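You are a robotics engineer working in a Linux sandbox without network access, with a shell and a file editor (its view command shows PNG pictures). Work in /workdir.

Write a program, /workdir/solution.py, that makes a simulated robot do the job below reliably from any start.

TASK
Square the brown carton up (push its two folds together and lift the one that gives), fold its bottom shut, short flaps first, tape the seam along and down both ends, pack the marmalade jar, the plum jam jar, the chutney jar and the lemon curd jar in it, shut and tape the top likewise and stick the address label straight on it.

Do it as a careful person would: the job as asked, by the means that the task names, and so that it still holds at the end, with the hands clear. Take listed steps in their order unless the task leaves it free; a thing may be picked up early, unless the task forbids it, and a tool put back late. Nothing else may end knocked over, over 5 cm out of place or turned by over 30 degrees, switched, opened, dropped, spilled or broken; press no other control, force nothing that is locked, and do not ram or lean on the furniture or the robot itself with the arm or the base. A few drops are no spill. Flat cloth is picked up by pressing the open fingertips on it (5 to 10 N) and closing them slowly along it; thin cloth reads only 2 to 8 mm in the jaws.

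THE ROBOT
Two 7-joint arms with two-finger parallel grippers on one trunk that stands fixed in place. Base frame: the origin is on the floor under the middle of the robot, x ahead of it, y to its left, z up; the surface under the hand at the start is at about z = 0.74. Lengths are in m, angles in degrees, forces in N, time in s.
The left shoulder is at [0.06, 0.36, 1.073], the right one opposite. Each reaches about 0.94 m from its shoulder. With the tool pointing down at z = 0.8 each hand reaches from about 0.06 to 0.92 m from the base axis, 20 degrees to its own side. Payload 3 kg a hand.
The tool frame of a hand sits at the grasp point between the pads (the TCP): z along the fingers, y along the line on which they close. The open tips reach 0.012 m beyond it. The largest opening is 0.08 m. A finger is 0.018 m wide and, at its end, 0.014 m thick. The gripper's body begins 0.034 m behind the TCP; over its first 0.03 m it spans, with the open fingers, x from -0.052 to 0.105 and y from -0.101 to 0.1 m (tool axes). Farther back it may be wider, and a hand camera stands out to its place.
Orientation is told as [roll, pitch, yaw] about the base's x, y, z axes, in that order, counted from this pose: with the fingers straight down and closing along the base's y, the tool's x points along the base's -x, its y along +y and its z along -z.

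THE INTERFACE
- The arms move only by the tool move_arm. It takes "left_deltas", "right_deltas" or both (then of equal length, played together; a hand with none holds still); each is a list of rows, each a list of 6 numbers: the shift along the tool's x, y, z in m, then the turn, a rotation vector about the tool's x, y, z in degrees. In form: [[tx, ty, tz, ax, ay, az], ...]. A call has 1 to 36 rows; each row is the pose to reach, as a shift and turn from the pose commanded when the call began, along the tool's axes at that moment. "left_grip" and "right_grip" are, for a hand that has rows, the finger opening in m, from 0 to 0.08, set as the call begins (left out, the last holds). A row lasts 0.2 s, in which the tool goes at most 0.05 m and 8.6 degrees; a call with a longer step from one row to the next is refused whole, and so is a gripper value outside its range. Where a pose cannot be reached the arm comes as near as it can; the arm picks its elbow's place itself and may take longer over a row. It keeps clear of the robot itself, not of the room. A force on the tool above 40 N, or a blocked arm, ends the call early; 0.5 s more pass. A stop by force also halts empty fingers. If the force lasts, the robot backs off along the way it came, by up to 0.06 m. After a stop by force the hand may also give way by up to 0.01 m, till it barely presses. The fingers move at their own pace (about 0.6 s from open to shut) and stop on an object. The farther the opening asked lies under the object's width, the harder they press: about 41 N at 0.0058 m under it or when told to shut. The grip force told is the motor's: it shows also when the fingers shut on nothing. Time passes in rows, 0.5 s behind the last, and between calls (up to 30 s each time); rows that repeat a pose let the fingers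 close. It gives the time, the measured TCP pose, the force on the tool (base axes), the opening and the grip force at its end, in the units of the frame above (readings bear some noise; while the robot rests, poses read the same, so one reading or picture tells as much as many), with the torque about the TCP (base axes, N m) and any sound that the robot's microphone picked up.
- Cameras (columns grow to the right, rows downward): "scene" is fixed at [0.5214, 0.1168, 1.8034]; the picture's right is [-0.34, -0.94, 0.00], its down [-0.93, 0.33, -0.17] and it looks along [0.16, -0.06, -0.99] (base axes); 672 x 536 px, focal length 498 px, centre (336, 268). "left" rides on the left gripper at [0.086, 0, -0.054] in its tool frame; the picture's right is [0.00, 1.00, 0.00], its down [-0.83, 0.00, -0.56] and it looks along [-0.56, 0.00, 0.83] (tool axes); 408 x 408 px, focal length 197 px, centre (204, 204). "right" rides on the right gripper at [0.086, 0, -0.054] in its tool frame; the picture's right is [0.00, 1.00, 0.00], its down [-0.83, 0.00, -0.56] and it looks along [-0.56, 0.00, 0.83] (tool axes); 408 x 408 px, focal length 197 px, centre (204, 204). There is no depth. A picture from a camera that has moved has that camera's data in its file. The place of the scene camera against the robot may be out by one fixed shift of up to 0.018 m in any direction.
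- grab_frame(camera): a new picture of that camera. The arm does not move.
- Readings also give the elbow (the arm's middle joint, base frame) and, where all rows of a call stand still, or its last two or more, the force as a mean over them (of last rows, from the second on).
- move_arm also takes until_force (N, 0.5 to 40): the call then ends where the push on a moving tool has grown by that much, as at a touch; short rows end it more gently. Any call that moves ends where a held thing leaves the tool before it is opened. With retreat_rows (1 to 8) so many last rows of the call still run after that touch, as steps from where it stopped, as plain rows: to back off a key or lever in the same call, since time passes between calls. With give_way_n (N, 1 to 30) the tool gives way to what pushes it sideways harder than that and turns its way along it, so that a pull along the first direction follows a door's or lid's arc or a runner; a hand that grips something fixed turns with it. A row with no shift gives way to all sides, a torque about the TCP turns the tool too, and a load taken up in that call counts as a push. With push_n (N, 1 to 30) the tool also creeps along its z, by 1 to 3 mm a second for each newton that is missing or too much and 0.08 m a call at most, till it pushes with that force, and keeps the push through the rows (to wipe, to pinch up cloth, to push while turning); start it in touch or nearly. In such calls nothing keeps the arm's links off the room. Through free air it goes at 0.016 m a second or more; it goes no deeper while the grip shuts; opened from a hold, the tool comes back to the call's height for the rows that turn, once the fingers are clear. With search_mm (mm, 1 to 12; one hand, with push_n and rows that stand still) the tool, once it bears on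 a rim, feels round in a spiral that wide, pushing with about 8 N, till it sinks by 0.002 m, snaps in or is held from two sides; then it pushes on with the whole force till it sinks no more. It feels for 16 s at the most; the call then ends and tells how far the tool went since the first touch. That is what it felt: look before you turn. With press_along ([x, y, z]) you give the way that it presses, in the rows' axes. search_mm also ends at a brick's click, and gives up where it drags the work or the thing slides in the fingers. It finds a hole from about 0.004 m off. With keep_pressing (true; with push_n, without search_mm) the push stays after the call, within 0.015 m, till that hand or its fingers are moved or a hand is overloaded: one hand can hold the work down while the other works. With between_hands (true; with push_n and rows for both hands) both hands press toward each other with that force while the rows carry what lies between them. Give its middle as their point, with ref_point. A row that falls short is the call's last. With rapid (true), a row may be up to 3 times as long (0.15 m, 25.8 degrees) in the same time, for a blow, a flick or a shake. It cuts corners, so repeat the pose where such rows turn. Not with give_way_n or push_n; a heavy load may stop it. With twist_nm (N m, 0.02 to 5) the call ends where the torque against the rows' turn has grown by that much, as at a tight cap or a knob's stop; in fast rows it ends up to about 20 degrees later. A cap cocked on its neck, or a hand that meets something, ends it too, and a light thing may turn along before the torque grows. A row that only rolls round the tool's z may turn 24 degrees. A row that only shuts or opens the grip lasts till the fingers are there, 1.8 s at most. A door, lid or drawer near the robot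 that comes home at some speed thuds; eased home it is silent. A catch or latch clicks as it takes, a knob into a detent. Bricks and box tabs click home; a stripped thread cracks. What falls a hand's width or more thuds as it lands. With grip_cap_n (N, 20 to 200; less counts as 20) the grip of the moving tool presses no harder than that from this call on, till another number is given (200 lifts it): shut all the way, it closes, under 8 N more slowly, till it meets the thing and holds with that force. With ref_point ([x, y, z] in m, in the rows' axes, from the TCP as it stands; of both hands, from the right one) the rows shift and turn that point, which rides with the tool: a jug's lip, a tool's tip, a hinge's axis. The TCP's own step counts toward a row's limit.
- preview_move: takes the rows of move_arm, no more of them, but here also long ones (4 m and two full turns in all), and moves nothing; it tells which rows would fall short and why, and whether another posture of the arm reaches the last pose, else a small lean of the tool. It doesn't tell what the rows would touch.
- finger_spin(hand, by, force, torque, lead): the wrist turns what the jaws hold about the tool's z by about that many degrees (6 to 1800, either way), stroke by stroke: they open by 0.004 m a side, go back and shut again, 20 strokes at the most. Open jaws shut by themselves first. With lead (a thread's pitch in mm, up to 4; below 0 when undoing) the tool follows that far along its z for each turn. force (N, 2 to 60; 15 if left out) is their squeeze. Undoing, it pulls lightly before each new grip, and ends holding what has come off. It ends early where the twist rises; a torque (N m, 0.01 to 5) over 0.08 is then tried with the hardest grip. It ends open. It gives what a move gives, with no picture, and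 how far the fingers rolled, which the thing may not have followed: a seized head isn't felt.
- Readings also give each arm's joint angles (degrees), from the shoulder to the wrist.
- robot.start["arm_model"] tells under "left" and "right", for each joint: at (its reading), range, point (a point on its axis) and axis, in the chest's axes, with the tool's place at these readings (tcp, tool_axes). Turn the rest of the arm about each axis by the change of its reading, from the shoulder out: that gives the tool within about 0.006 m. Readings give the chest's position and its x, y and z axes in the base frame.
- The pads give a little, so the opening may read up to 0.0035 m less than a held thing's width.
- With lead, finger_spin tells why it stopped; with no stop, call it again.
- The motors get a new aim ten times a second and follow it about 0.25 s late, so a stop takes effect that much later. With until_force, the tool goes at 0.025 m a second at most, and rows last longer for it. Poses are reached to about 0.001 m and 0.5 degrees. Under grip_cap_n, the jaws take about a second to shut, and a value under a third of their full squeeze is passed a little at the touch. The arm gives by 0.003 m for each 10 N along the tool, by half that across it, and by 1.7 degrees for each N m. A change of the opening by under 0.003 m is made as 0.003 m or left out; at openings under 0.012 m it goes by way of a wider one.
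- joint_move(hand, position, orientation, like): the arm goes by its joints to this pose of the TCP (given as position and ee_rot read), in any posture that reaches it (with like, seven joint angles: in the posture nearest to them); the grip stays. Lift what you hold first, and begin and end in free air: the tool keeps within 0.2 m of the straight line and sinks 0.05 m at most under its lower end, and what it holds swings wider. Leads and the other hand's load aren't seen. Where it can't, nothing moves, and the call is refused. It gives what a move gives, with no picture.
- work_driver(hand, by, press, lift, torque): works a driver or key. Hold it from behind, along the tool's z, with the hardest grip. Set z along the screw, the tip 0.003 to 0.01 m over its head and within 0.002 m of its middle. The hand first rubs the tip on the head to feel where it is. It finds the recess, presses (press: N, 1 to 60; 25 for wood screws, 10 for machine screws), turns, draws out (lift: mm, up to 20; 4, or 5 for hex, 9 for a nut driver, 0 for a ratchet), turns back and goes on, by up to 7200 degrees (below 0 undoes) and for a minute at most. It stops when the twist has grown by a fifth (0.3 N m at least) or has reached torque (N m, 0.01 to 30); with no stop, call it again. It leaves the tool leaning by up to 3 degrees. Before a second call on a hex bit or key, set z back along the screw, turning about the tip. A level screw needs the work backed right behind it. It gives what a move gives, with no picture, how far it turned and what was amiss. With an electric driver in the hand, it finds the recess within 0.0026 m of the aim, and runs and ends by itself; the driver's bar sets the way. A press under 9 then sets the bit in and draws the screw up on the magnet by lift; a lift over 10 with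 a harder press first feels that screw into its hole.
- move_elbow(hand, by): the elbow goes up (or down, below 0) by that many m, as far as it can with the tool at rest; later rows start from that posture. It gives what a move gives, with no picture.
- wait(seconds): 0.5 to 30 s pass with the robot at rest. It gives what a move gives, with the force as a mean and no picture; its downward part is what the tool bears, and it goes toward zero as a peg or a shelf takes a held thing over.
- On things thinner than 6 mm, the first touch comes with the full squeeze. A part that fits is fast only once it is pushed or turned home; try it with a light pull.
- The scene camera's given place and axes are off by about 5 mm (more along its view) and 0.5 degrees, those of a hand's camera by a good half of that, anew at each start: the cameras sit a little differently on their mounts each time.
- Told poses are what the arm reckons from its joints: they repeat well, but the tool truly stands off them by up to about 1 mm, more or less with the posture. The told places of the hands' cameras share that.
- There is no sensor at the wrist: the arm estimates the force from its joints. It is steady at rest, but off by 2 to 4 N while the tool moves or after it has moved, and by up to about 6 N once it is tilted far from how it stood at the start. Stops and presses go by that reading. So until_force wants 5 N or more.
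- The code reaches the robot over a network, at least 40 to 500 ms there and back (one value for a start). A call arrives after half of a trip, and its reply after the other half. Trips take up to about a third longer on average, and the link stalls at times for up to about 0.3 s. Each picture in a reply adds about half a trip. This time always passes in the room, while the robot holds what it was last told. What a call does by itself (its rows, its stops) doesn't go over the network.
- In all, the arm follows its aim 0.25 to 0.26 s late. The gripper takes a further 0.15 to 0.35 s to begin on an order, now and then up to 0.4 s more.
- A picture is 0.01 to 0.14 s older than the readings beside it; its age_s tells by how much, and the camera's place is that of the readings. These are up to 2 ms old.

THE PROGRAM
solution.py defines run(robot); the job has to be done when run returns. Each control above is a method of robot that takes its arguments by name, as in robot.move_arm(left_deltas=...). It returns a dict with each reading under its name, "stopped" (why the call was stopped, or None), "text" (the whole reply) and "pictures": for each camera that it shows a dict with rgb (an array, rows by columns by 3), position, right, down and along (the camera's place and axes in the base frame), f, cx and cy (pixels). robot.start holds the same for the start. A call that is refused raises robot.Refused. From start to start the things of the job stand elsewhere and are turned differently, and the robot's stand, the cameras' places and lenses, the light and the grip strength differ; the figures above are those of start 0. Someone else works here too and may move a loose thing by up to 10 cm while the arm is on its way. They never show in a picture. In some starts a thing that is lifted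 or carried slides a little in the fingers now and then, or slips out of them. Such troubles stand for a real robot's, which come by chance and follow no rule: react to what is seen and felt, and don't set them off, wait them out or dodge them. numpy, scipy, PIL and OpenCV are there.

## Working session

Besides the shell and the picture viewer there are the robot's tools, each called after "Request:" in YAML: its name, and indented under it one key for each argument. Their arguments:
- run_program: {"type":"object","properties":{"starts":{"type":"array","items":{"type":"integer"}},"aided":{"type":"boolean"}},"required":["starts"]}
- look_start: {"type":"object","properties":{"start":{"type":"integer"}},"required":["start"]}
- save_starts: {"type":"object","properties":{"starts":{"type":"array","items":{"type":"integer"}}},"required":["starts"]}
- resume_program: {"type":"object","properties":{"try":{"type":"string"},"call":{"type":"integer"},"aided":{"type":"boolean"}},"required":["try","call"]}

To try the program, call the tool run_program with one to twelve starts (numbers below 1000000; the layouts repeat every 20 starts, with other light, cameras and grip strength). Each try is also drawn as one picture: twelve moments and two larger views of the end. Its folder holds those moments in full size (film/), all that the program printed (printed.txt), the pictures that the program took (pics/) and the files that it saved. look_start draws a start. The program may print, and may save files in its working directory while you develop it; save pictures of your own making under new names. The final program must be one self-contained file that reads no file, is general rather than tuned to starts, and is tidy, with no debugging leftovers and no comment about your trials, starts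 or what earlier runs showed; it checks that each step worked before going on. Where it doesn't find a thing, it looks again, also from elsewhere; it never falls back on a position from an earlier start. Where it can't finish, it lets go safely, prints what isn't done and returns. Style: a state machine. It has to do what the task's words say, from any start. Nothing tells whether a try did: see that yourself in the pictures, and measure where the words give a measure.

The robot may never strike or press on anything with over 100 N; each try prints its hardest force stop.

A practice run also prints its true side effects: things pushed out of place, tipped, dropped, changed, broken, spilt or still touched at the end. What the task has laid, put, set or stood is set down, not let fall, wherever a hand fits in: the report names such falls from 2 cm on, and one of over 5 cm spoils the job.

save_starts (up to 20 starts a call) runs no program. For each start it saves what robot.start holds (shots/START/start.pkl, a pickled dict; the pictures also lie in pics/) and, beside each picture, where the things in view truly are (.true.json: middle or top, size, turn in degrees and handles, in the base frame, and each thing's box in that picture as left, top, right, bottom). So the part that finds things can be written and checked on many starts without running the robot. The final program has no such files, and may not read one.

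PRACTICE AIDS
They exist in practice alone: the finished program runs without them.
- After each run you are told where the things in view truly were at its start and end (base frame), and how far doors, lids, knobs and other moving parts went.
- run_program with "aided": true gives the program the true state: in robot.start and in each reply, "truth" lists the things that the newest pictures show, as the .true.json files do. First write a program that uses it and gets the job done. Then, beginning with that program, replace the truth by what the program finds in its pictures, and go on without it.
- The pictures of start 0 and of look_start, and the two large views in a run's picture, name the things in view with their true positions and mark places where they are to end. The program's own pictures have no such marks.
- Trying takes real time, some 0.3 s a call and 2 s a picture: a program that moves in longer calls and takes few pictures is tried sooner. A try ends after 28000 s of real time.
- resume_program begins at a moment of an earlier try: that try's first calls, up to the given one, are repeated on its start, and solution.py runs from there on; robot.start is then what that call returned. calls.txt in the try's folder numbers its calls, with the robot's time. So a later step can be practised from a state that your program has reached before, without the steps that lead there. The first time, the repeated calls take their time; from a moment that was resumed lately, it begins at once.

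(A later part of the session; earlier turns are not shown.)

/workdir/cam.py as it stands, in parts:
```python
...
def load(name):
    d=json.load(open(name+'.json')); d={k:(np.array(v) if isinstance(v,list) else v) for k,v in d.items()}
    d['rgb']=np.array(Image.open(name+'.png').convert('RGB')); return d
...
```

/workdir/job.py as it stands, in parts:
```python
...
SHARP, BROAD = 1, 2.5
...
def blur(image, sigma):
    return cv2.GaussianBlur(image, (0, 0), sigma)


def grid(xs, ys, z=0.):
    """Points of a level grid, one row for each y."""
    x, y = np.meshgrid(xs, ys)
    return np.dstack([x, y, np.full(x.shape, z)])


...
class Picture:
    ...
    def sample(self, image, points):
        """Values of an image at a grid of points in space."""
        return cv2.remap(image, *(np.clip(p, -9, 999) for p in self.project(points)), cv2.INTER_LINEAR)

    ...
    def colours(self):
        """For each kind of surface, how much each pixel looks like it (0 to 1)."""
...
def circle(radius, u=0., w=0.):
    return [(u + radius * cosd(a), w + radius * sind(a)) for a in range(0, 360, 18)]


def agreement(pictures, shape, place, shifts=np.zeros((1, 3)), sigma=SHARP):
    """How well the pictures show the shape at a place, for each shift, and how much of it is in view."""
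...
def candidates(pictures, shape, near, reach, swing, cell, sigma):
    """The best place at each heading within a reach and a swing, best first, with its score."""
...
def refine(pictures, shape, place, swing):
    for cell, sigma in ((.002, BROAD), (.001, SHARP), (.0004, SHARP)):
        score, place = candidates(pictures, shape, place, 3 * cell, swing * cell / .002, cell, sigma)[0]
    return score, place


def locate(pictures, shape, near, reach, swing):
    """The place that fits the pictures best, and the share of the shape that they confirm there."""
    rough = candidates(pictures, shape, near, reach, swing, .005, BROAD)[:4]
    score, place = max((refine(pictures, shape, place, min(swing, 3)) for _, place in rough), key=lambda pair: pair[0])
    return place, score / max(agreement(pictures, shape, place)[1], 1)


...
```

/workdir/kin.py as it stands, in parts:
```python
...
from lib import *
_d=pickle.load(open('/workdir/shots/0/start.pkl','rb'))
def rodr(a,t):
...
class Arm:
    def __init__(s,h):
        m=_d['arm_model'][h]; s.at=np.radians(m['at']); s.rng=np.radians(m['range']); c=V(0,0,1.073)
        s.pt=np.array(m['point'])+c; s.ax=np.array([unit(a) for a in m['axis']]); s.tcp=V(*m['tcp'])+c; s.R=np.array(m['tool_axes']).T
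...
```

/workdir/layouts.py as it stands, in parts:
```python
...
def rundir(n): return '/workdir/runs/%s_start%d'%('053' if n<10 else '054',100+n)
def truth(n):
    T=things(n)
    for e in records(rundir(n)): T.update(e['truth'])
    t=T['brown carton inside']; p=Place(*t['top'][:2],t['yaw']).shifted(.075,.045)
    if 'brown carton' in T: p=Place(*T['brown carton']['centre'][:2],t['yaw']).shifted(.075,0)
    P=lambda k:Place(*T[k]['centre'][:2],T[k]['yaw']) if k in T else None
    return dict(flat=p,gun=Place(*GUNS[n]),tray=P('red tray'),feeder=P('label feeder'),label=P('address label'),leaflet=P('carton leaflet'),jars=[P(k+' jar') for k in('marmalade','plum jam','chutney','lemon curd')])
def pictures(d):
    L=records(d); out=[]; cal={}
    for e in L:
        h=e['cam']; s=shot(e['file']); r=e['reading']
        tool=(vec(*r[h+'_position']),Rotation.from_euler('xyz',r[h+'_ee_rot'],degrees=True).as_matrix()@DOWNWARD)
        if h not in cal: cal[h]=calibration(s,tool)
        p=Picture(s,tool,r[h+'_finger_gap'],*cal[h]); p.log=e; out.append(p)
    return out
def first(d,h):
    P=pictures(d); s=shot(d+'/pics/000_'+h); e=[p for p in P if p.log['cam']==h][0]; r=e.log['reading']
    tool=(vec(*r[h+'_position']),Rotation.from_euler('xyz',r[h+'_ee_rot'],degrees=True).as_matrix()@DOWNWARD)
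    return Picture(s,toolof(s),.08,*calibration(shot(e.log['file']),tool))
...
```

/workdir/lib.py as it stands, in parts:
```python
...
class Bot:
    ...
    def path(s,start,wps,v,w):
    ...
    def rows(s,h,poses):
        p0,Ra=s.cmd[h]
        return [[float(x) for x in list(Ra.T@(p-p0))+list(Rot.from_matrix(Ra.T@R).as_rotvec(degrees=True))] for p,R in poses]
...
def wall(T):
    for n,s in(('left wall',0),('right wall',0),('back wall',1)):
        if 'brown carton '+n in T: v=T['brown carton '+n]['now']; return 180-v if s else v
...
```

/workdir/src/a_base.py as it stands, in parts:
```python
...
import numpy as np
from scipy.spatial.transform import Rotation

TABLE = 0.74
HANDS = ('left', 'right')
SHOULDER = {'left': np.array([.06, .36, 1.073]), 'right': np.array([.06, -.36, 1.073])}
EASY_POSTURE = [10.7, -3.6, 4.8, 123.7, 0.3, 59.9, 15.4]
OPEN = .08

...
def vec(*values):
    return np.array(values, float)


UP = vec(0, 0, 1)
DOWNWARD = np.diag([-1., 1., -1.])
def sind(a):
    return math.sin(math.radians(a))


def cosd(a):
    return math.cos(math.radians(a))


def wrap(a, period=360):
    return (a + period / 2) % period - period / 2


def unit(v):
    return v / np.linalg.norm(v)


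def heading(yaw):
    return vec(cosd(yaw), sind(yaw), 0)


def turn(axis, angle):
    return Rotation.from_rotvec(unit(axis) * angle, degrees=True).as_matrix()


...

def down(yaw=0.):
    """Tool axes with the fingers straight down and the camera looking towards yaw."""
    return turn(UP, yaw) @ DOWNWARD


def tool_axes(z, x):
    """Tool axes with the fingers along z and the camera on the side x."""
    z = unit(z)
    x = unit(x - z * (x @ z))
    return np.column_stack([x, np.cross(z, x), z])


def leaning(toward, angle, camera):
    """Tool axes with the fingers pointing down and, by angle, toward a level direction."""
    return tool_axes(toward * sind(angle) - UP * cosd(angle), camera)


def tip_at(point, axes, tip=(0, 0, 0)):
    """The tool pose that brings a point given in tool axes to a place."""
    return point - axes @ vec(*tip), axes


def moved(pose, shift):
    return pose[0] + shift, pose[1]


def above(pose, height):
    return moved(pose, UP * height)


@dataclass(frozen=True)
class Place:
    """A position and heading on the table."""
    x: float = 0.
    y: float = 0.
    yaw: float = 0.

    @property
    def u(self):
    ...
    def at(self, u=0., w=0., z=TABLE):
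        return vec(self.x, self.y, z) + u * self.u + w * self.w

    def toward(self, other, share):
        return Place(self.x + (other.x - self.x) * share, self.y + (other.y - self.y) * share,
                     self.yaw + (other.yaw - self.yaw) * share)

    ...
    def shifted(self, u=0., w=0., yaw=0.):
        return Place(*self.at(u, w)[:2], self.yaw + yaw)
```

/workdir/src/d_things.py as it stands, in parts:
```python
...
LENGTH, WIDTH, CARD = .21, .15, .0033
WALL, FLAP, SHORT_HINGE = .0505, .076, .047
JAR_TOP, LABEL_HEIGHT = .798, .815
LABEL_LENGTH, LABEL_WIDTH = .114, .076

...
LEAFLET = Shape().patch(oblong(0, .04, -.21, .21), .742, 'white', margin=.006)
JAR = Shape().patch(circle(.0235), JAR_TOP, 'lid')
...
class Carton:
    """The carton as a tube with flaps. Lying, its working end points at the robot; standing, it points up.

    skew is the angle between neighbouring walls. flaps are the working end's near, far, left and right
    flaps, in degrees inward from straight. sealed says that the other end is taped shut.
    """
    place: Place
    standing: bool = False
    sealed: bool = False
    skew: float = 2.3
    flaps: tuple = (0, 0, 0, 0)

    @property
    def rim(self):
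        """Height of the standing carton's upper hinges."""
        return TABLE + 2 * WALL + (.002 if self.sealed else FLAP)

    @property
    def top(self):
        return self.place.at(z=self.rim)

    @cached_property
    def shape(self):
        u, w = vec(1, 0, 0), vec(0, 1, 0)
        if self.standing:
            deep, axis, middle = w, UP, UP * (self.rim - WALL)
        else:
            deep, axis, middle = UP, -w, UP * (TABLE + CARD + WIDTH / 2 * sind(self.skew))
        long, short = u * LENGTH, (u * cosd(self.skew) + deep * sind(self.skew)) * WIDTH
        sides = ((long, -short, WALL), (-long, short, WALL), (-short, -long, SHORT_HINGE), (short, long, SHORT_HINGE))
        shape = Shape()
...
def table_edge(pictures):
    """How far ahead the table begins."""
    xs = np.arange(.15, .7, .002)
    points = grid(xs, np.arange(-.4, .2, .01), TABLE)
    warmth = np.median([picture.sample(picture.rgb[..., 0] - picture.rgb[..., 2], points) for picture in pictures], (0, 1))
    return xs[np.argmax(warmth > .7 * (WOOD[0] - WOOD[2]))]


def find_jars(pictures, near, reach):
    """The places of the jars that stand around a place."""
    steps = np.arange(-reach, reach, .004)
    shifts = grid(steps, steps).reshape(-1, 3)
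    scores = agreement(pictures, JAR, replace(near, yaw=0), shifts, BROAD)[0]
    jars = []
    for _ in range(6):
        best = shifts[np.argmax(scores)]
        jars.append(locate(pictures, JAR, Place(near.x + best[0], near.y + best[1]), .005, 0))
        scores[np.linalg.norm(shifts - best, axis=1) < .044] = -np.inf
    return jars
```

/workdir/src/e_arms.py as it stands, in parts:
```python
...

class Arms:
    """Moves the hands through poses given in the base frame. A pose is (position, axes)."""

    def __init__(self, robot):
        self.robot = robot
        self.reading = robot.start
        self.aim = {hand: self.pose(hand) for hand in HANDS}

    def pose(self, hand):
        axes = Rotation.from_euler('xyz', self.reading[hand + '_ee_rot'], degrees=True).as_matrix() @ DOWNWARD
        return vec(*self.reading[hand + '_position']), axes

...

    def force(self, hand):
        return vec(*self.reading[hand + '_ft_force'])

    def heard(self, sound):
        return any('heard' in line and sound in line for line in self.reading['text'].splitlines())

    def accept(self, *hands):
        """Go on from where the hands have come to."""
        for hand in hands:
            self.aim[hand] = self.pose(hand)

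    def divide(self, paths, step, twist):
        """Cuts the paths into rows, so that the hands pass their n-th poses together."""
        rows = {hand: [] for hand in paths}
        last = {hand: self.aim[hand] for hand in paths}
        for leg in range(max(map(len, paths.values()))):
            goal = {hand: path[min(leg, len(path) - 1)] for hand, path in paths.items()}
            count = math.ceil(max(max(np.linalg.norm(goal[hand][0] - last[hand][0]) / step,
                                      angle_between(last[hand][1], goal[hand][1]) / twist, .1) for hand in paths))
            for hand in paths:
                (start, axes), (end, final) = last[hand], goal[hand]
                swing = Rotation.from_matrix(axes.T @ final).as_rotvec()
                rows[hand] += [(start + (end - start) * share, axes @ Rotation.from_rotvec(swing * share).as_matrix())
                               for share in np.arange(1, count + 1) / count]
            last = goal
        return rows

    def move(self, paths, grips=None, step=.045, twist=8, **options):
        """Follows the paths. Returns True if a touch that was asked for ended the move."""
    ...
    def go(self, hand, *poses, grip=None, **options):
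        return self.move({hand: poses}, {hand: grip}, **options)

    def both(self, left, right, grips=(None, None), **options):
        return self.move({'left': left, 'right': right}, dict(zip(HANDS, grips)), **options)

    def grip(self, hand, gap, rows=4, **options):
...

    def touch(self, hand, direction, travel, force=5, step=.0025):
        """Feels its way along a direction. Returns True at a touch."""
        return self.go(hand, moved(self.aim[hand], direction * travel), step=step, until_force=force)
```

View /workdir/v/a.png

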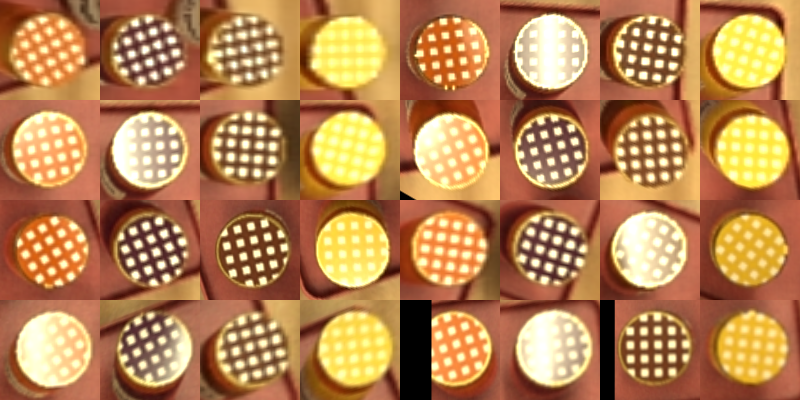

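```bash
cd /workdir; python3 - <<'EOF'
import re
p='src/d_things.py'; s=open(p).read()
s=s[:s.index('def find_jars')]
s+='''def evidence(pictures, carton, shifts=np.zeros((1, 3)), sigma=BROAD):
    """How much speaks for a carton, for each shift. Edges that should show and do not count against it."""
    score, in_view = agreement(pictures, carton.shape, carton.place, shifts, sigma)
    return score - .04 * in_view


def likeliest(pictures, cartons, play, sigma):
    """The one of some cartons that fits best, if each may lie off its place by some play."""
    shifts = grid(*[play * vec(0, -1, 1)] * 2).reshape(-1, 3)
    scores = np.array([evidence(pictures, carton, shifts, sigma) for carton in cartons])
    best, shift = np.unravel_index(np.argmax(scores), scores.shape)
    place = cartons[best].place
    return replace(cartons[best], place=Place(*(place.at() + shifts[shift])[:2], place.yaw))


def fit_carton(pictures, carton, reach, swing):
    """The carton's place, skew and flaps as the pictures show them, sought from a guess."""
    carton = replace(carton, place=candidates(pictures, carton.shape, carton.place, reach, swing, .005, BROAD)[0][1])
    for spread, play, sigma in ((1, .005, BROAD), (.2, .001, SHARP)):
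        if not carton.sealed:
            skews = np.unique(np.clip(carton.skew + spread * np.arange(-40, 41, 4), FLAT, 94))
            carton = likeliest(pictures, [replace(carton, skew=skew) for skew in skews], play, sigma)
        for index, most in enumerate((90, 90, 105, 105) if carton.standing else ()):
            angles = np.unique(np.clip(carton.flaps[index] + spread * np.arange(-180, 181, 5), -95, most))
            carton = likeliest(pictures, [carton.with_flap(index, angle) for angle in angles], 0, sigma)
        carton = replace(carton, place=refine(pictures, carton.shape, carton.place, 3)[1])
    return carton


def recognise(pictures, guesses, reach, swing):
    """The carton that fits best, sought from each guess, and the share of it that the pictures confirm."""
    carton = likeliest(pictures, [fit_carton(pictures, guess, reach, swing) for guess in guesses], 0, SHARP)
    score, in_view = agreement(pictures, carton.shape, carton.place)
    return carton, score[0] / max(in_view, 1)


def taped(picture, carton, side):
    """Whether tape runs from the middle of the seam to one end of the carton and down its wall."""
    line = [(u, .002) for u in np.arange(0, .1, .003)] + [(END, z) for z in np.arange(-.012, -.042, -.003)]
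    points = np.array([[carton.place.at(side * u, w, carton.rim + z) for u, z in line] for w in (-.012, .012, -.045, .045)])
    orange = np.log(picture.sample(blur(picture.rgb, .8), points) + 3) @ vec(1, -.5, -.5)
    return np.mean(orange[:2].min(0) - orange[2:].mean(0) < .15) < .08


def band(picture, colour, points, across, width):
    """How far to the side of some points a band of one colour runs, and how distinct it is."""
    offsets = np.arange(-.07, .07, .001)
    profile = picture.sample(picture.colours[colour], np.array(points)[:, None] + offsets[:, None] * across).mean(0)
    margin = np.ones(6) / -12
    scores = np.correlate(profile, np.hstack([margin, np.ones(round(width / .001)) * .001 / width, margin]), 'same')
    return offsets[np.argmax(scores)], scores.max()


def find_jars(pictures, near, reach, count, taboo):
    """The places of the likeliest jars around a place and outside some blocks, each with its quality."""
    steps = np.arange(-reach, reach, .004)
    shifts = grid(steps, steps).reshape(-1, 3)
    scores = agreement(pictures, JAR, replace(near, yaw=0), shifts, BROAD)[0]
    for block in taboo:
        scores[block.distance(near.at() + shifts) < .015] = -np.inf
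    jars = []
    for _ in range(count):
        best = shifts[np.argmax(scores)]
        jars.append(locate(pictures, JAR, Place(near.x + best[0], near.y + best[1]), .005, 0))
        scores[np.linalg.norm(shifts - best, axis=1) < .044] = -np.inf
    return jars


def name_jars(picture, places, names):
    """The place of each named jar, told by the colour of its lid."""
    def tint(place):
        steps = np.linspace(-.013, .013, 14)
        lid = picture.sample(picture.rgb, grid(place.x + steps, place.y + steps, JAR_TOP)).reshape(-1, 3)
        return -np.diff(lid[lid.sum(1) <= np.percentile(lid.sum(1), 40)].mean(0))
    unlike = [[np.linalg.norm(tint(place) - LID_TINT[name]) for place in places] for name in names]
    return {names[row]: places[col] for row, col in zip(*linear_sum_assignment(unlike))}
'''
s=s.replace('''JAR_TOP, LABEL_HEIGHT = .798, .815
''','''END, FLAT = .1085, 2.3
JAR_TOP, LABEL_HEIGHT = .798, .815
LID_TINT = {'marmalade': (85, 60), 'plum jam': (25, 0), 'chutney': (35, 28), 'lemon curd': (35, 130)}
''').replace('skew: float = 2.3','skew: float = FLAT').replace('''    @cached_property
    def shape(self):''','''    def with_flap(self, index, angle):
        return replace(self, flaps=(*self.flaps[:index], angle, *self.flaps[index + 1:]))

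    @cached_property
    def shape(self):''')
open(p,'w').write(s)
p='src/a_base.py'; s=open(p).read()
s=s.replace("from scipy.spatial.transform","from scipy.optimize import linear_sum_assignment\nfrom scipy.spatial.transform")
s=s.replace("HANDS = ('left', 'right')\n","HANDS, SIDES = ('left', 'right'), (-1, 1)\n")
s=s.replace("SHOULDER = {'left': np.array([.06, .36, 1.073]), 'right': np.array([.06, -.36, 1.073])}\nEASY_POSTURE = [10.7, -3.6, 4.8, 123.7, 0.3, 59.9, 15.4]\n","")
open(p,'w').write(s)

p='src/e_arms.py'; s=open(p).read()
s=s.replace('''class Arms:''','''SHOULDER = {'left': vec(.06, .36, 1.073), 'right': vec(.06, -.36, 1.073)}
PARKED = {'left': (vec(.45, .15, 1.1), down()), 'right': (vec(.48, -.55, 1.1), down())}
WRIST_MIDDLE = {'left': -60, 'right': 40}
EASY_POSTURE = [10, -5, 5, 125, 0, 60, 15]


def facing(hand, axes):
    """The yaw of a tool, counted within the turn that this hand's wrist has."""
    _, _, z, w = Rotation.from_matrix(axes @ DOWNWARD).as_quat()
    return WRIST_MIDDLE[hand] + wrap(2 * math.degrees(math.atan2(z, w)) - WRIST_MIDDLE[hand])


class Arms:''')
s=s.replace('''    def heard(self, sound):
        return any('heard' in line and sound in line for line in self.reading['text'].splitlines())

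''','')
s=s.replace('''    def force(self, hand):
        return vec(*self.reading[hand + '_ft_force'])

''','')
s=s.replace('''    def both(self, left, right, grips=(None, None), **options):
        return self.move({'left': left, 'right': right}, dict(zip(HANDS, grips)), **options)
''','''    def both(self, *pairs, grip=None, **options):
        self.move(dict(zip(HANDS, zip(*pairs))), dict.fromkeys(HANDS, grip), **options)

    def travel(self, left=None, right=None, grips=(None, None)):
        """Goes through free air, turning each wrist the way round that it can."""
        paths = {}
        for hand, goal in zip(HANDS, (left, right)):
            if goal is not None:
                start = self.aim[hand]
                yaws = [facing(hand, axes) for _, axes in (start, goal)]
                halfway = down(np.mean(yaws)) if np.ptp(yaws) > 120 else between(start[1], goal[1], .5)
                paths[hand] = [((start[0] + goal[0]) / 2, halfway), goal]
        self.move(paths, {hand: gap for hand, gap in zip(HANDS, grips) if hand in paths})

    def park(self, *hands):
        """Takes the hands aside and unwinds their arms."""
        self.travel(**{hand: PARKED[hand] for hand in hands})
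        for hand in hands:
            if np.abs(np.subtract(self.reading[hand + '_joint angles'], EASY_POSTURE)[[2, 4]]).max() > 45:
                self.reading = self.robot.joint_move(hand=hand, position=PARKED[hand][0].tolist(),
                                                     orientation=[0, 0, 0], like=EASY_POSTURE)
                self.accept(hand)
''')
s=s.replace('''                swing = Rotation.from_matrix(axes.T @ final).as_rotvec()
                rows[hand] += [(start + (end - start) * share, axes @ Rotation.from_rotvec(swing * share).as_matrix())
''','''                rows[hand] += [(start + (end - start) * share, between(axes, final, share))
''')
s=s.replace('''    def touch(self, hand, direction, travel, force=5, step=.0025):
        """Feels its way along a direction. Returns True at a touch."""
        return self.go(hand, moved(self.aim[hand], direction * travel), step=step, until_force=force)
''','''    def touch(self, hand, direction, travel, step=.003):
        """Feels its way along a direction. Returns True at a touch."""
        return self.go(hand, moved(self.aim[hand], direction * travel), step=step, until_force=5)
''')
open(p,'w').write(s)
p='src/a_base.py'; s=open(p).read()
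s=s.replace('''def down(yaw=0.):''','''def between(a, b, share):
    return a @ Rotation.from_rotvec(Rotation.from_matrix(a.T @ b).as_rotvec() * share).as_matrix()


def down(yaw=0.):''')
s=s.replace('''def above(pose, height):
    return moved(pose, UP * height)
''','''def above(pose, height):
    return moved(pose, UP * height)


def raised(poses, height):
    return [above(pose, height) for pose in poses]


def backed(pose, distance):
    """The pose drawn back along the fingers."""
    return moved(pose, -distance * pose[1][:, 2])
''')
open(p,'w').write(s)
EOF
cat > src/f_poses.py <<'EOF'


# ---------------------------------------------------------------- where the hands go
# Functions for both hands give the left and the right hand's pose.

FRONT_TIP, BACK_PAD = (.009, 0, .012), (-.009, 0, .005)
GUN_HEIGHT, GUN_HANDLE, GUN_ROLLER = .769, vec(-.048, -.0165, 0), vec(.142, -.05, 0)
USUAL_DROOP, TAPE_WIDTH = 30, .048
STRADDLE = .06
SLOTS = [(.041, -.033), (.041, .033), (-.041, -.033), (-.041, .033)]


def end_views(place, height):
    """Both cameras looking down at the carton from beyond its ends."""
    place = replace(place, yaw=np.clip(place.yaw, -130, -70))
    return [(place.at(side * .12, z=height), down(place.yaw + 90 + 90 * side)) for side in SIDES]


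def beside_folds(place, inward, left_height, right_height):
    """Shut fingers at the two folds of the flat carton."""
    half = (LENGTH + WIDTH) / 2 - inward
    return [tip_at(place.at(-half, z=TABLE + left_height), leaning(place.u, 5, place.u), FRONT_TIP),
            tip_at(place.at(half, z=TABLE + right_height), leaning(place.u, 4, place.u), BACK_PAD)]


def on_folds(place, skew, tilt, squeeze):
    """Shut fingers on the two folds of the lying carton, whose left fold is lifted by a tilt."""
    u, opened = place.u, min(1, skew / 60)
    base = LENGTH * (u * cosd(tilt) - UP * sind(tilt))
    span = base + WIDTH * (u * cosd(skew - tilt) + UP * sind(skew - tilt))
    left, along = place.at(-span @ u / 2, z=TABLE + .0045 - base[2]), unit(span)
    return [tip_at(left + along * (squeeze / 2 - .002 * opened) - UP * .001,
                   leaning(u, max(5, skew - tilt - 27), u), FRONT_TIP),
            tip_at(left + span - along * (squeeze / 2 - .003 * opened),
                   leaning(u, max(4, math.degrees(math.asin(along[2]))), u), BACK_PAD)]


def tipping(carton, goal, angle):
    """The left hand pinching the upper flap of the lying carton and tipping it up by an angle."""
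    share, bend = min(angle / 70, 1), np.interp(angle, [0, 28], [12, 0])
    place = carton.place.toward(goal, share)
    far, height = WALL + (CARD if carton.sealed else FLAP), WIDTH * sind(carton.skew) + .005
    pivot = place.at(WIDTH / 2 * cosd(carton.skew) - .05, far - (far + height / 2) * share, TABLE + .006 * (1 - angle / 90))
    pinch = -place.w * (far + WALL + .06 * cosd(bend)) + UP * (height + .06 * sind(bend))
    pointing = heading(place.yaw + 90 - np.clip(carton.place.yaw + 136, 15, 40))
    return (pivot + turn(place.u, -angle) @ pinch,
            turn(place.u, -max(angle, 28)) @ tool_axes(pointing, np.cross(UP, pointing)))


def tumbling(place, angle, gap, lift=0.):
    """Shut fingertips on both end walls of the bottom-up carton, rolling it away by an angle."""
    u, half_height, half_width = place.u, WALL + FLAP / 2, WIDTH / 2 + CARD / 2
    middle = place.at(z=TABLE + half_height * cosd(angle) + half_width * sind(angle) + lift)
    spot = middle + turn(u, -angle) @ (UP * (half_height - .02) - place.w * (half_width - .02))
    return [tip_at(spot + side * u * (END + gap), turn(u, 65 - angle) @ tool_axes(-side * u, UP), (0, 0, .012))
            for side in SIDES]


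def behind_flap(hinge, outward, angle, face, radius, thickness):
    """The middle of a fingertip that holds a flap at an angle; the finger's face leans out by face."""
    def along(a):
        return UP * cosd(a) - outward * sind(a)
    if angle < -face:
        return hinge + FLAP * along(angle) - (FLAP - radius) * along(-face) + thickness * along(-face - 90)
    return hinge + radius * along(angle) + thickness * along(angle - 90)


def folding_short(carton, angle, gap=0.):
    """The inner finger of each open hand behind a short flap."""
    lean = np.interp(angle, [-40, 30, 130, 165], [13, 20, 20, 13])
    radius = np.interp(angle, [0, 90, 120, 165], [.058, .042, .04, .028])
    poses = []
    for side in SIDES:
        outward = side * carton.place.u
        point = behind_flap(carton.top + outward * .104 - UP * .004, outward, angle, lean - 11, radius, .009)
        poses.append(tip_at(point + outward * gap, leaning(-outward, lean, -carton.place.w), (0, side * .047, .005)))
    return poses


def folding_long(carton, angle, gap=0., right_shift=0.):
    """Shut fingers behind the long flaps, the left hand at the near one."""
    lean, radius = np.interp(angle, [-40, 30], [20, 42]), np.interp(angle, [0, 90], [.058, .048])
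    poses = []
    for side, shift in zip(SIDES, (0, right_shift)):
        outward = side * carton.place.w
        point = behind_flap(carton.place.at(shift, side * WIDTH / 2, carton.rim), outward, angle, lean, radius, .011)
        poses.append(tip_at(point + outward * gap, leaning(-outward, lean, outward), (0, 0, .004)))
    return poses


def spreading(carton, long, angle):
    """Shut fingers inside the long or the short flaps, holding them at an angle."""
    across, half, drop, lean = (carton.place.w, .074, 0, 22) if long else (carton.place.u, .104, .004, 15)
    return [tip_at(carton.top - UP * drop + outward * (half - .06 * sind(angle) - .012 * cosd(angle))
                   + UP * (.06 * cosd(angle) - .012 * sind(angle)), leaning(-outward, lean, outward), (0, 0, .004))
            for outward in (-across, across)]


def holding_short(carton, height):
    """The open right hand with one finger on each short flap."""
    return carton.place.at(0, .046, carton.rim + height), leaning(-carton.place.w, 6, carton.place.w)


def straddling(carton, height, w=0.):
    """The left hand at the left end with one finger on each long flap."""
    return tip_at(carton.place.at(-.078, w, carton.rim + .002 + height),
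                  leaning(carton.place.u, 28, -carton.place.u), FRONT_TIP)


def straddling_near(carton, angle):
    """The straddling hand with its near finger behind the near flap."""
    return straddling(carton, .045 * cosd(angle) + .002 * sind(angle),
                      (STRADDLE - WIDTH) / 2 + .045 * sind(angle) - .002 * cosd(angle))


def gripping_gun(handle, gun_axes, droop):
    """The right hand on the gun, whose nose has sunk about the pads by a droop."""
    return handle, gun_axes @ turn(vec(0, 1, 0), -droop) @ DOWNWARD


def gun_at_rest(place, droop=0.):
    return gripping_gun(place.at(*GUN_HANDLE[:2], GUN_HEIGHT), turn(UP, place.yaw), droop)


def taping(carton, u, z, pitch, droop):
    """The gun upright over the seam, with its roller's axis at u and z from the middle of the top."""
    nose = -carton.place.u * cosd(pitch) - UP * sind(pitch)
    axes = tool_axes(carton.place.w, nose)
    return gripping_gun(carton.place.at(u, 0, carton.rim + z) + axes @ (GUN_HANDLE - GUN_ROLLER), axes, droop)


def pinching(point, yaw, pitch=50):
    """Fingers pointing along a heading and downward, closing on something level."""
    return point, leaning(heading(yaw), pitch, heading(yaw + 90))


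def label_spot(carton):
    return carton.place.shifted(w=.028)


def lowering_label(carton, height):
    """The left hand at a height over the top, with the hanging label's far end over its place."""
    back = np.interp(height, [.03, .05, .07, .084], [.102, .095, .084, .073])
    return pinching(label_spot(carton).at(.055 - back, z=carton.rim + .002 + height), carton.place.yaw)


def dabbing(carton, u, w, height):
    """The shut right hand at a height over a point of the label."""
    return label_spot(carton).at(u, w, carton.rim + .0155 + height), leaning(-carton.place.u, 10, carton.place.u)
EOF
cat > src/g_room.py <<'EOF'


# ---------------------------------------------------------------- room to work in

HAND_HULL = np.array([(0, y, .012) for y in (-.02, .02)]
                     + [(x, y, z) for x in (-.02, .02) for y in np.linspace(-.1, .1, 5) for z in (-.036, -.11)]
                     + [(-.052, 0, -.045), (.075, 0, -.05), (.108, 0, -.05), (.108, 0, -.08)]
                     + [(x, y, -.21) for x in (-.05, .05) for y in (-.05, .05)])


@dataclass(frozen=True)
class Block:
    """Something to keep clear of: a box on the table, which may slope away along its u."""
    place: Place
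    half_u: float
    half_w: float
    top: float
    slope: float = 0.

    def distance(self, points):
        u, w, z = np.moveaxis((points - self.place.at()) @ turn(UP, self.place.yaw), -1, 0)
        return np.maximum(np.maximum(abs(u - self.slope * z) - self.half_u, abs(w) - self.half_w), z + TABLE - self.top)


def outline(carton):
    """Points round the room that the carton takes up on the table."""
    if carton.standing:
        return np.array([carton.place.at(u, w) for u, w in circle(.155)])
    half_u, half_w, steps = (LENGTH + WIDTH * cosd(carton.skew)) / 2, WALL + FLAP, np.linspace(-1, 1, 9)
    return np.array([carton.place.at(u * half_u, w * half_w) for u in steps for w in steps if 1 in (abs(u), abs(w))])


# What the hands do at each of the carton's sites, as pairs of poses, and where that is easiest.

def at_flat_site(carton):
    return [beside_folds(carton.place, -.01, .002, .009)]


def at_lying_site(carton):
    folds = [] if carton.sealed else [on_folds(carton.place, 120, 28, 0), on_folds(carton.place, 56, 1, -.04)]
    rolled = [tumbling(carton.place, 90, .02)] if carton.sealed else []
    return folds + rolled + [(tipping(carton, carton.place, 0), None)]


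def at_bench(carton):
    flaps = -70 if carton.sealed else 0
    return ([fold(carton, angle, .025) for fold in (folding_short, folding_long) for angle in (flaps, 30)]
            + [spreading(carton, long, -135) for long in (True, False) if carton.sealed] + at_tape_site(carton))


def at_tape_site(carton):
    return [(straddling(carton, 0), taping(carton, -.02, .014, 55, USUAL_DROOP))]


def at_tumble_site(carton):
    return [tumbling(carton.place, 0, .02)]


def at_label_site(carton):
    return [(lowering_label(carton, .03), dabbing(carton, .04, 0, 0))]


EASIEST = {at_flat_site: Place(.5, -.22, -100), at_lying_site: Place(.51, -.22, -113), at_bench: Place(.47, -.22, -119),
           at_tape_site: Place(.47, -.22, -114), at_tumble_site: Place(.48, -.22, -104),
           at_label_site: Place(.47, -.22, -114)}


@dataclass
class Room:
    """What stands round the carton."""
    edge: float
    leaflet: Place
    tray: Place
    label: Place
    gun: Place
    jars: dict

    @property
    def feeder(self):
        return Block(self.label.shifted(.015), .072, .06, LABEL_HEIGHT)

    @property
    def blocks(self):
        return [Block(self.leaflet.shifted(.1), .1, .21, 1.005, .75), Block(self.tray, .09, .09, .752), self.feeder,
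                Block(self.gun.shifted(.05, .003), .068, .06, .797), Block(self.gun.shifted(0, -.03), .155, .032, .797),
                *(Block(jar, .024, .024, JAR_TOP) for jar in self.jars.values())]

    def strain(self, carton, work, shifts=np.zeros((1, 3))):
        """How awkward some work is with the carton at its place, for each shift of it."""
        poses = [(hand, pose) for pair in work(carton) for hand, pose in zip(HANDS, pair) if pose is not None]
        hulls = np.vstack([outline(carton)] + [point + HAND_HULL @ axes.T for _, (point, axes) in poses])
        clearance = np.min([block.distance(hulls + shifts[:, None]).min(1) for block in self.blocks], 0)
        reaches = [np.linalg.norm(backed(pose, .21)[0] + shifts - SHOULDER[hand], axis=1) for hand, pose in poses]
        x, y, _ = (carton.place.at() + shifts).T
        easiest = EASIEST[work]
        faults = ((.015 - clearance) / .004, (np.max(reaches, 0) - .76) / .01, (.3 - np.min(reaches, 0)) / .01,
                  (self.edge + .1 - x) / .01)
        return (sum(np.maximum(fault, 0) ** 2 for fault in faults)
                + ((x - easiest.x) / .04) ** 2 + ((y - easiest.y) / .07) ** 2 + ((carton.place.yaw - easiest.yaw) / 7) ** 2)

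    def site(self, carton, work):
        """The place where a carton suits some work best."""
        easiest, found = EASIEST[work], []
        shifts = grid(np.arange(-.08, .2, .01), np.arange(-.14, .18, .01)).reshape(-1, 3)
        for yaw in easiest.yaw + np.arange(-20, 25, 4):
            strains = self.strain(replace(carton, place=replace(easiest, yaw=yaw)), work, shifts)
            found.append((strains.min(), Place(*(easiest.at() + shifts[np.argmin(strains)])[:2], yaw)))
        return min(found, key=lambda pair: pair[0])[1]

    def better_site(self, carton, work):
        """The best place for some work, if it is worth shoving the carton there."""
        site = self.site(carton, work)
        return site if self.strain(carton, work) > self.strain(replace(carton, place=site), work) + 3 else None
EOF
python3 - <<'EOF'
import sys; sys.path.insert(0,'/workdir')
from layouts import *
import time,pickle
d=pickle.load(open('/workdir/shots/0/start.pkl','rb')); print(d['arm_model']['left']['range'])
for n in range(20):
    t=truth(n); P=pictures(rundir(n)); t0=time.time()
    leaf=locate([P[1],first(rundir(n),'right')],LEAFLET,Place(.75,-.22,0),.2,25)[0] if n else Place(1.0,-.22,0)
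    room=Room(table_edge(P[:2]),leaf,t['tray'],replace(t['label'],yaw=t['label'].yaw+90),t['gun'],dict(zip(LID_TINT,t['jars'])))
    pickle.dump((room,t['flat']),open('/workdir/v/room%d.pkl'%n,'wb'))
    nm=name_jars(P[0],t['jars'],list(LID_TINT)); print(n,[t['jars'].index(p) for p in nm.values()],end='; ')
EOF
cat > t5.py <<'EOF'
from dev import *
import time
for n in range(20):
    room,flat=pickle.load(open('/workdir/v/room%d.pkl'%n,'rb')); t0=time.time()
    s='%2d now %.2f %.2f %4.0f %5.1f'%(n,flat.x,flat.y,flat.yaw,room.strain(Carton(flat),at_flat_site)[0])
    for c,w in((Carton(flat),at_flat_site),(Carton(flat,skew=60),at_lying_site),(Carton(flat,True,skew=90),at_bench),(Carton(flat,True,skew=90),at_tumble_site),(Carton(flat,False,True,90),at_lying_site),(Carton(flat,True,True,90),at_bench),(Carton(flat,True,True,90),at_label_site)):
        p=room.site(c,w); s+=' |%.2f %.2f %4.0f %4.1f'%(p.x,p.y,p.yaw,room.strain(replace(c,place=p),w)[0])
    print(s,'%.0fs'%(time.time()-t0),flush=True)
EOF
python3 t5.py
```

```text
[[-164.0, 164.0], [-99.0, 99.0], [-164.0, 164.0], [6.0, 174.0], [-164.0, 164.0], [-33.0, 179.0], [-209.0, 119.0]]
0 [0, 1, 2, 3]; 1 [0, 1, 2, 3]; 2 [0, 1, 2, 3]; 3 [0, 1, 2, 3]; 4 [0, 1, 2, 3]; 5 [0, 1, 2, 3]; 6 [0, 1, 2, 3]; 7 [0, 1, 2, 3]; 8 [0, 1, 2, 3]; 9 [0, 1, 2, 3]; 10 [0, 1, 2, 3]; 11 [0, 1, 2, 3]; 12 [0, 1, 2, 3]; 13 [0, 1, 2, 3]; 14 [0, 1, 2, 3]; 15 [0, 1, 2, 3]; 16 [0, 1, 2, 3]; 17 [0, 1, 2, 3]; 18 [0, 1, 2, 3]; 19 [0, 1, 2, 3];  0 now 0.72 -0.25  -79  64.1 |0.62 -0.22 -100  9.6 |0.62 -0.22 -113  8.2 |0.62 -0.19 -119 15.1 |0.62 -0.22 -104 12.9 |0.62 -0.21 -101 12.8 |0.61 -0.22 -119 16.2 |0.62 -0.20 -110 15.1 4s
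 1 now 0.52 -0.21 -115  17.7 |0.50 -0.18 -100  0.3 |0.51 -0.22 -113  0.0 |0.47 -0.22 -119  0.0 |0.48 -0.22 -104  0.0 |0.51 -0.24 -113  0.1 |0.48 -0.22 -119  0.1 |0.47 -0.22 -114  0.0 4s
 2 now 0.50 -0.21 -103  28.7 |0.49 -0.23 -100  0.1 |0.50 -0.24 -113  0.2 |0.47 -0.22 -119  0.0 |0.48 -0.25 -104  0.2 |0.50 -0.18 -113  0.4 |0.48 -0.24 -119  0.1 |0.47 -0.22 -114  0.0 3s
 3 now 0.53 -0.27  -95  14.9 |0.50 -0.22 -100  0.0 |0.51 -0.22 -113  0.0 |0.47 -0.22 -119  0.0 |0.48 -0.23 -104  0.0 |0.51 -0.21 -117  0.3 |0.48 -0.22 -119  0.1 |0.47 -0.22 -114  0.0 3s
 4 now 0.52 -0.30 -104   1.9 |0.49 -0.29 -100  1.1 |0.52 -0.27 -117  1.0 |0.47 -0.24 -119  0.1 |0.47 -0.27 -104  0.6 |0.54 -0.22 -113  0.7 |0.46 -0.24 -115  0.5 |0.47 -0.24 -114  0.1 3s
 5 now 0.51 -0.26  -77  36.4 |0.52 -0.22 -100  0.6 |0.51 -0.22 -113  0.0 |0.47 -0.22 -119  0.0 |0.48 -0.24 -104  0.1 |0.51 -0.25 -113  0.2 |0.48 -0.22 -119  0.1 |0.47 -0.22 -114  0.0 4s
 6 now 0.41 -0.22  -90  19.2 |0.50 -0.22 -100  0.3 |0.48 -0.22 -113  0.6 |0.47 -0.22 -119  0.0 |0.48 -0.22 -104  0.0 |0.48 -0.25 -109  1.1 |0.48 -0.22 -119  0.1 |0.47 -0.22 -114  0.0 3s
 7 now 0.54 -0.29  -73  16.9 |0.49 -0.25 -100  0.2 |0.51 -0.26 -113  0.3 |0.47 -0.22 -119  0.0 |0.50 -0.22 -104  0.2 |0.51 -0.18 -113  0.3 |0.47 -0.27 -119  0.5 |0.47 -0.22 -114  0.0 3s
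 8 now 0.43 -0.23  -99  20.4 |0.49 -0.22 -100  0.1 |0.51 -0.22 -113  0.0 |0.47 -0.22 -119  0.0 |0.48 -0.22 -104  0.0 |0.51 -0.24 -113  0.1 |0.48 -0.22 -119  0.1 |0.47 -0.22 -114  0.0 3s
 9 now 0.43 -0.22  -98  17.4 |0.52 -0.26 -104  1.2 |0.51 -0.26 -113  0.3 |0.47 -0.22 -119  0.0 |0.47 -0.22 -104  0.1 |0.48 -0.21 -117  0.9 |0.47 -0.25 -119  0.2 |0.47 -0.22 -114  0.0 3s
10 now 0.44 -0.24 -109  29.0 |0.46 -0.22  -92  3.3 |0.51 -0.22 -113  0.0 |0.47 -0.22 -119  0.0 |0.48 -0.22 -104  0.0 |0.51 -0.25 -113  0.2 |0.46 -0.25 -119  0.6 |0.47 -0.22 -114  0.0 3s
11 now 0.45 -0.28    2 214.6 |0.46 -0.23  -96  1.7 |0.51 -0.25 -113  0.2 |0.47 -0.22 -119  0.0 |0.48 -0.22 -104  0.0 |0.50 -0.26 -113  0.4 |0.47 -0.26 -119  0.3 |0.47 -0.22 -114  0.0 3s
12 now 0.41 -0.27  -84  49.3 |0.46 -0.25  -96 26.7 |0.51 -0.27 -109  6.3 |0.48 -0.22 -119  0.1 |0.48 -0.24 -104  0.1 |0.50 -0.25 -113  0.2 |0.46 -0.28 -119  1.1 |0.47 -0.24 -114  0.1 3s
13 now 0.50 -0.11 -106  18.6 |0.47 -0.11 -104  3.4 |0.51 -0.14 -109  1.6 |0.47 -0.17 -119  0.5 |0.46 -0.19 -104  0.4 |0.51 -0.17 -113  0.5 |0.47 -0.18 -115  0.7 |0.47 -0.18 -114  0.3 3s
14 now 0.51 -0.20  -74  14.3 |0.50 -0.20 -100  0.1 |0.51 -0.22 -113  0.0 |0.47 -0.22 -119  0.0 |0.48 -0.22 -104  0.0 |0.51 -0.24 -113  0.1 |0.48 -0.22 -119  0.1 |0.47 -0.22 -114  0.0 3s
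15 now 0.41 -0.22  -90   6.9 |0.50 -0.21 -100  0.4 |0.48 -0.22 -113  0.6 |0.47 -0.22 -119  0.0 |0.48 -0.22 -104  0.0 |0.48 -0.25 -109  1.1 |0.48 -0.22 -119  0.1 |0.47 -0.22 -114  0.0 3s
16 now 0.47 -0.28  -76  83.9 |0.50 -0.33 -100  2.8 |0.51 -0.32 -113  2.0 |0.47 -0.24 -119  0.1 |0.48 -0.25 -104  0.2 |0.51 -0.23 -113  1.7 |0.50 -0.23 -123  0.9 |0.47 -0.24 -114  0.1 3s
17 now 0.38 -0.32 -100  17.4 |0.52 -0.32  -96  3.4 |0.48 -0.30 -113  1.9 |0.48 -0.25 -119  0.3 |0.48 -0.26 -104  0.3 |0.49 -0.26 -117  1.3 |0.50 -0.26 -123  1.2 |0.47 -0.27 -114  0.5 3s
18 now 0.40 -0.26  -98  57.5 |0.46 -0.20  -92  2.7 |0.50 -0.22 -113  0.1 |0.47 -0.22 -119  0.0 |0.48 -0.22 -104  0.0 |0.49 -0.24 -113  0.3 |0.47 -0.24 -119  0.1 |0.47 -0.22 -114  0.0 3s
19 now 0.55 -0.17  -58  40.0 |0.50 -0.22 -100  0.0 |0.51 -0.22 -113  0.0 |0.47 -0.22 -119  0.0 |0.48 -0.22 -104  0.0 |0.51 -0.19 -117  0.5 |0.48 -0.22 -119  0.1 |0.47 -0.22 -114  0.0 3s
```

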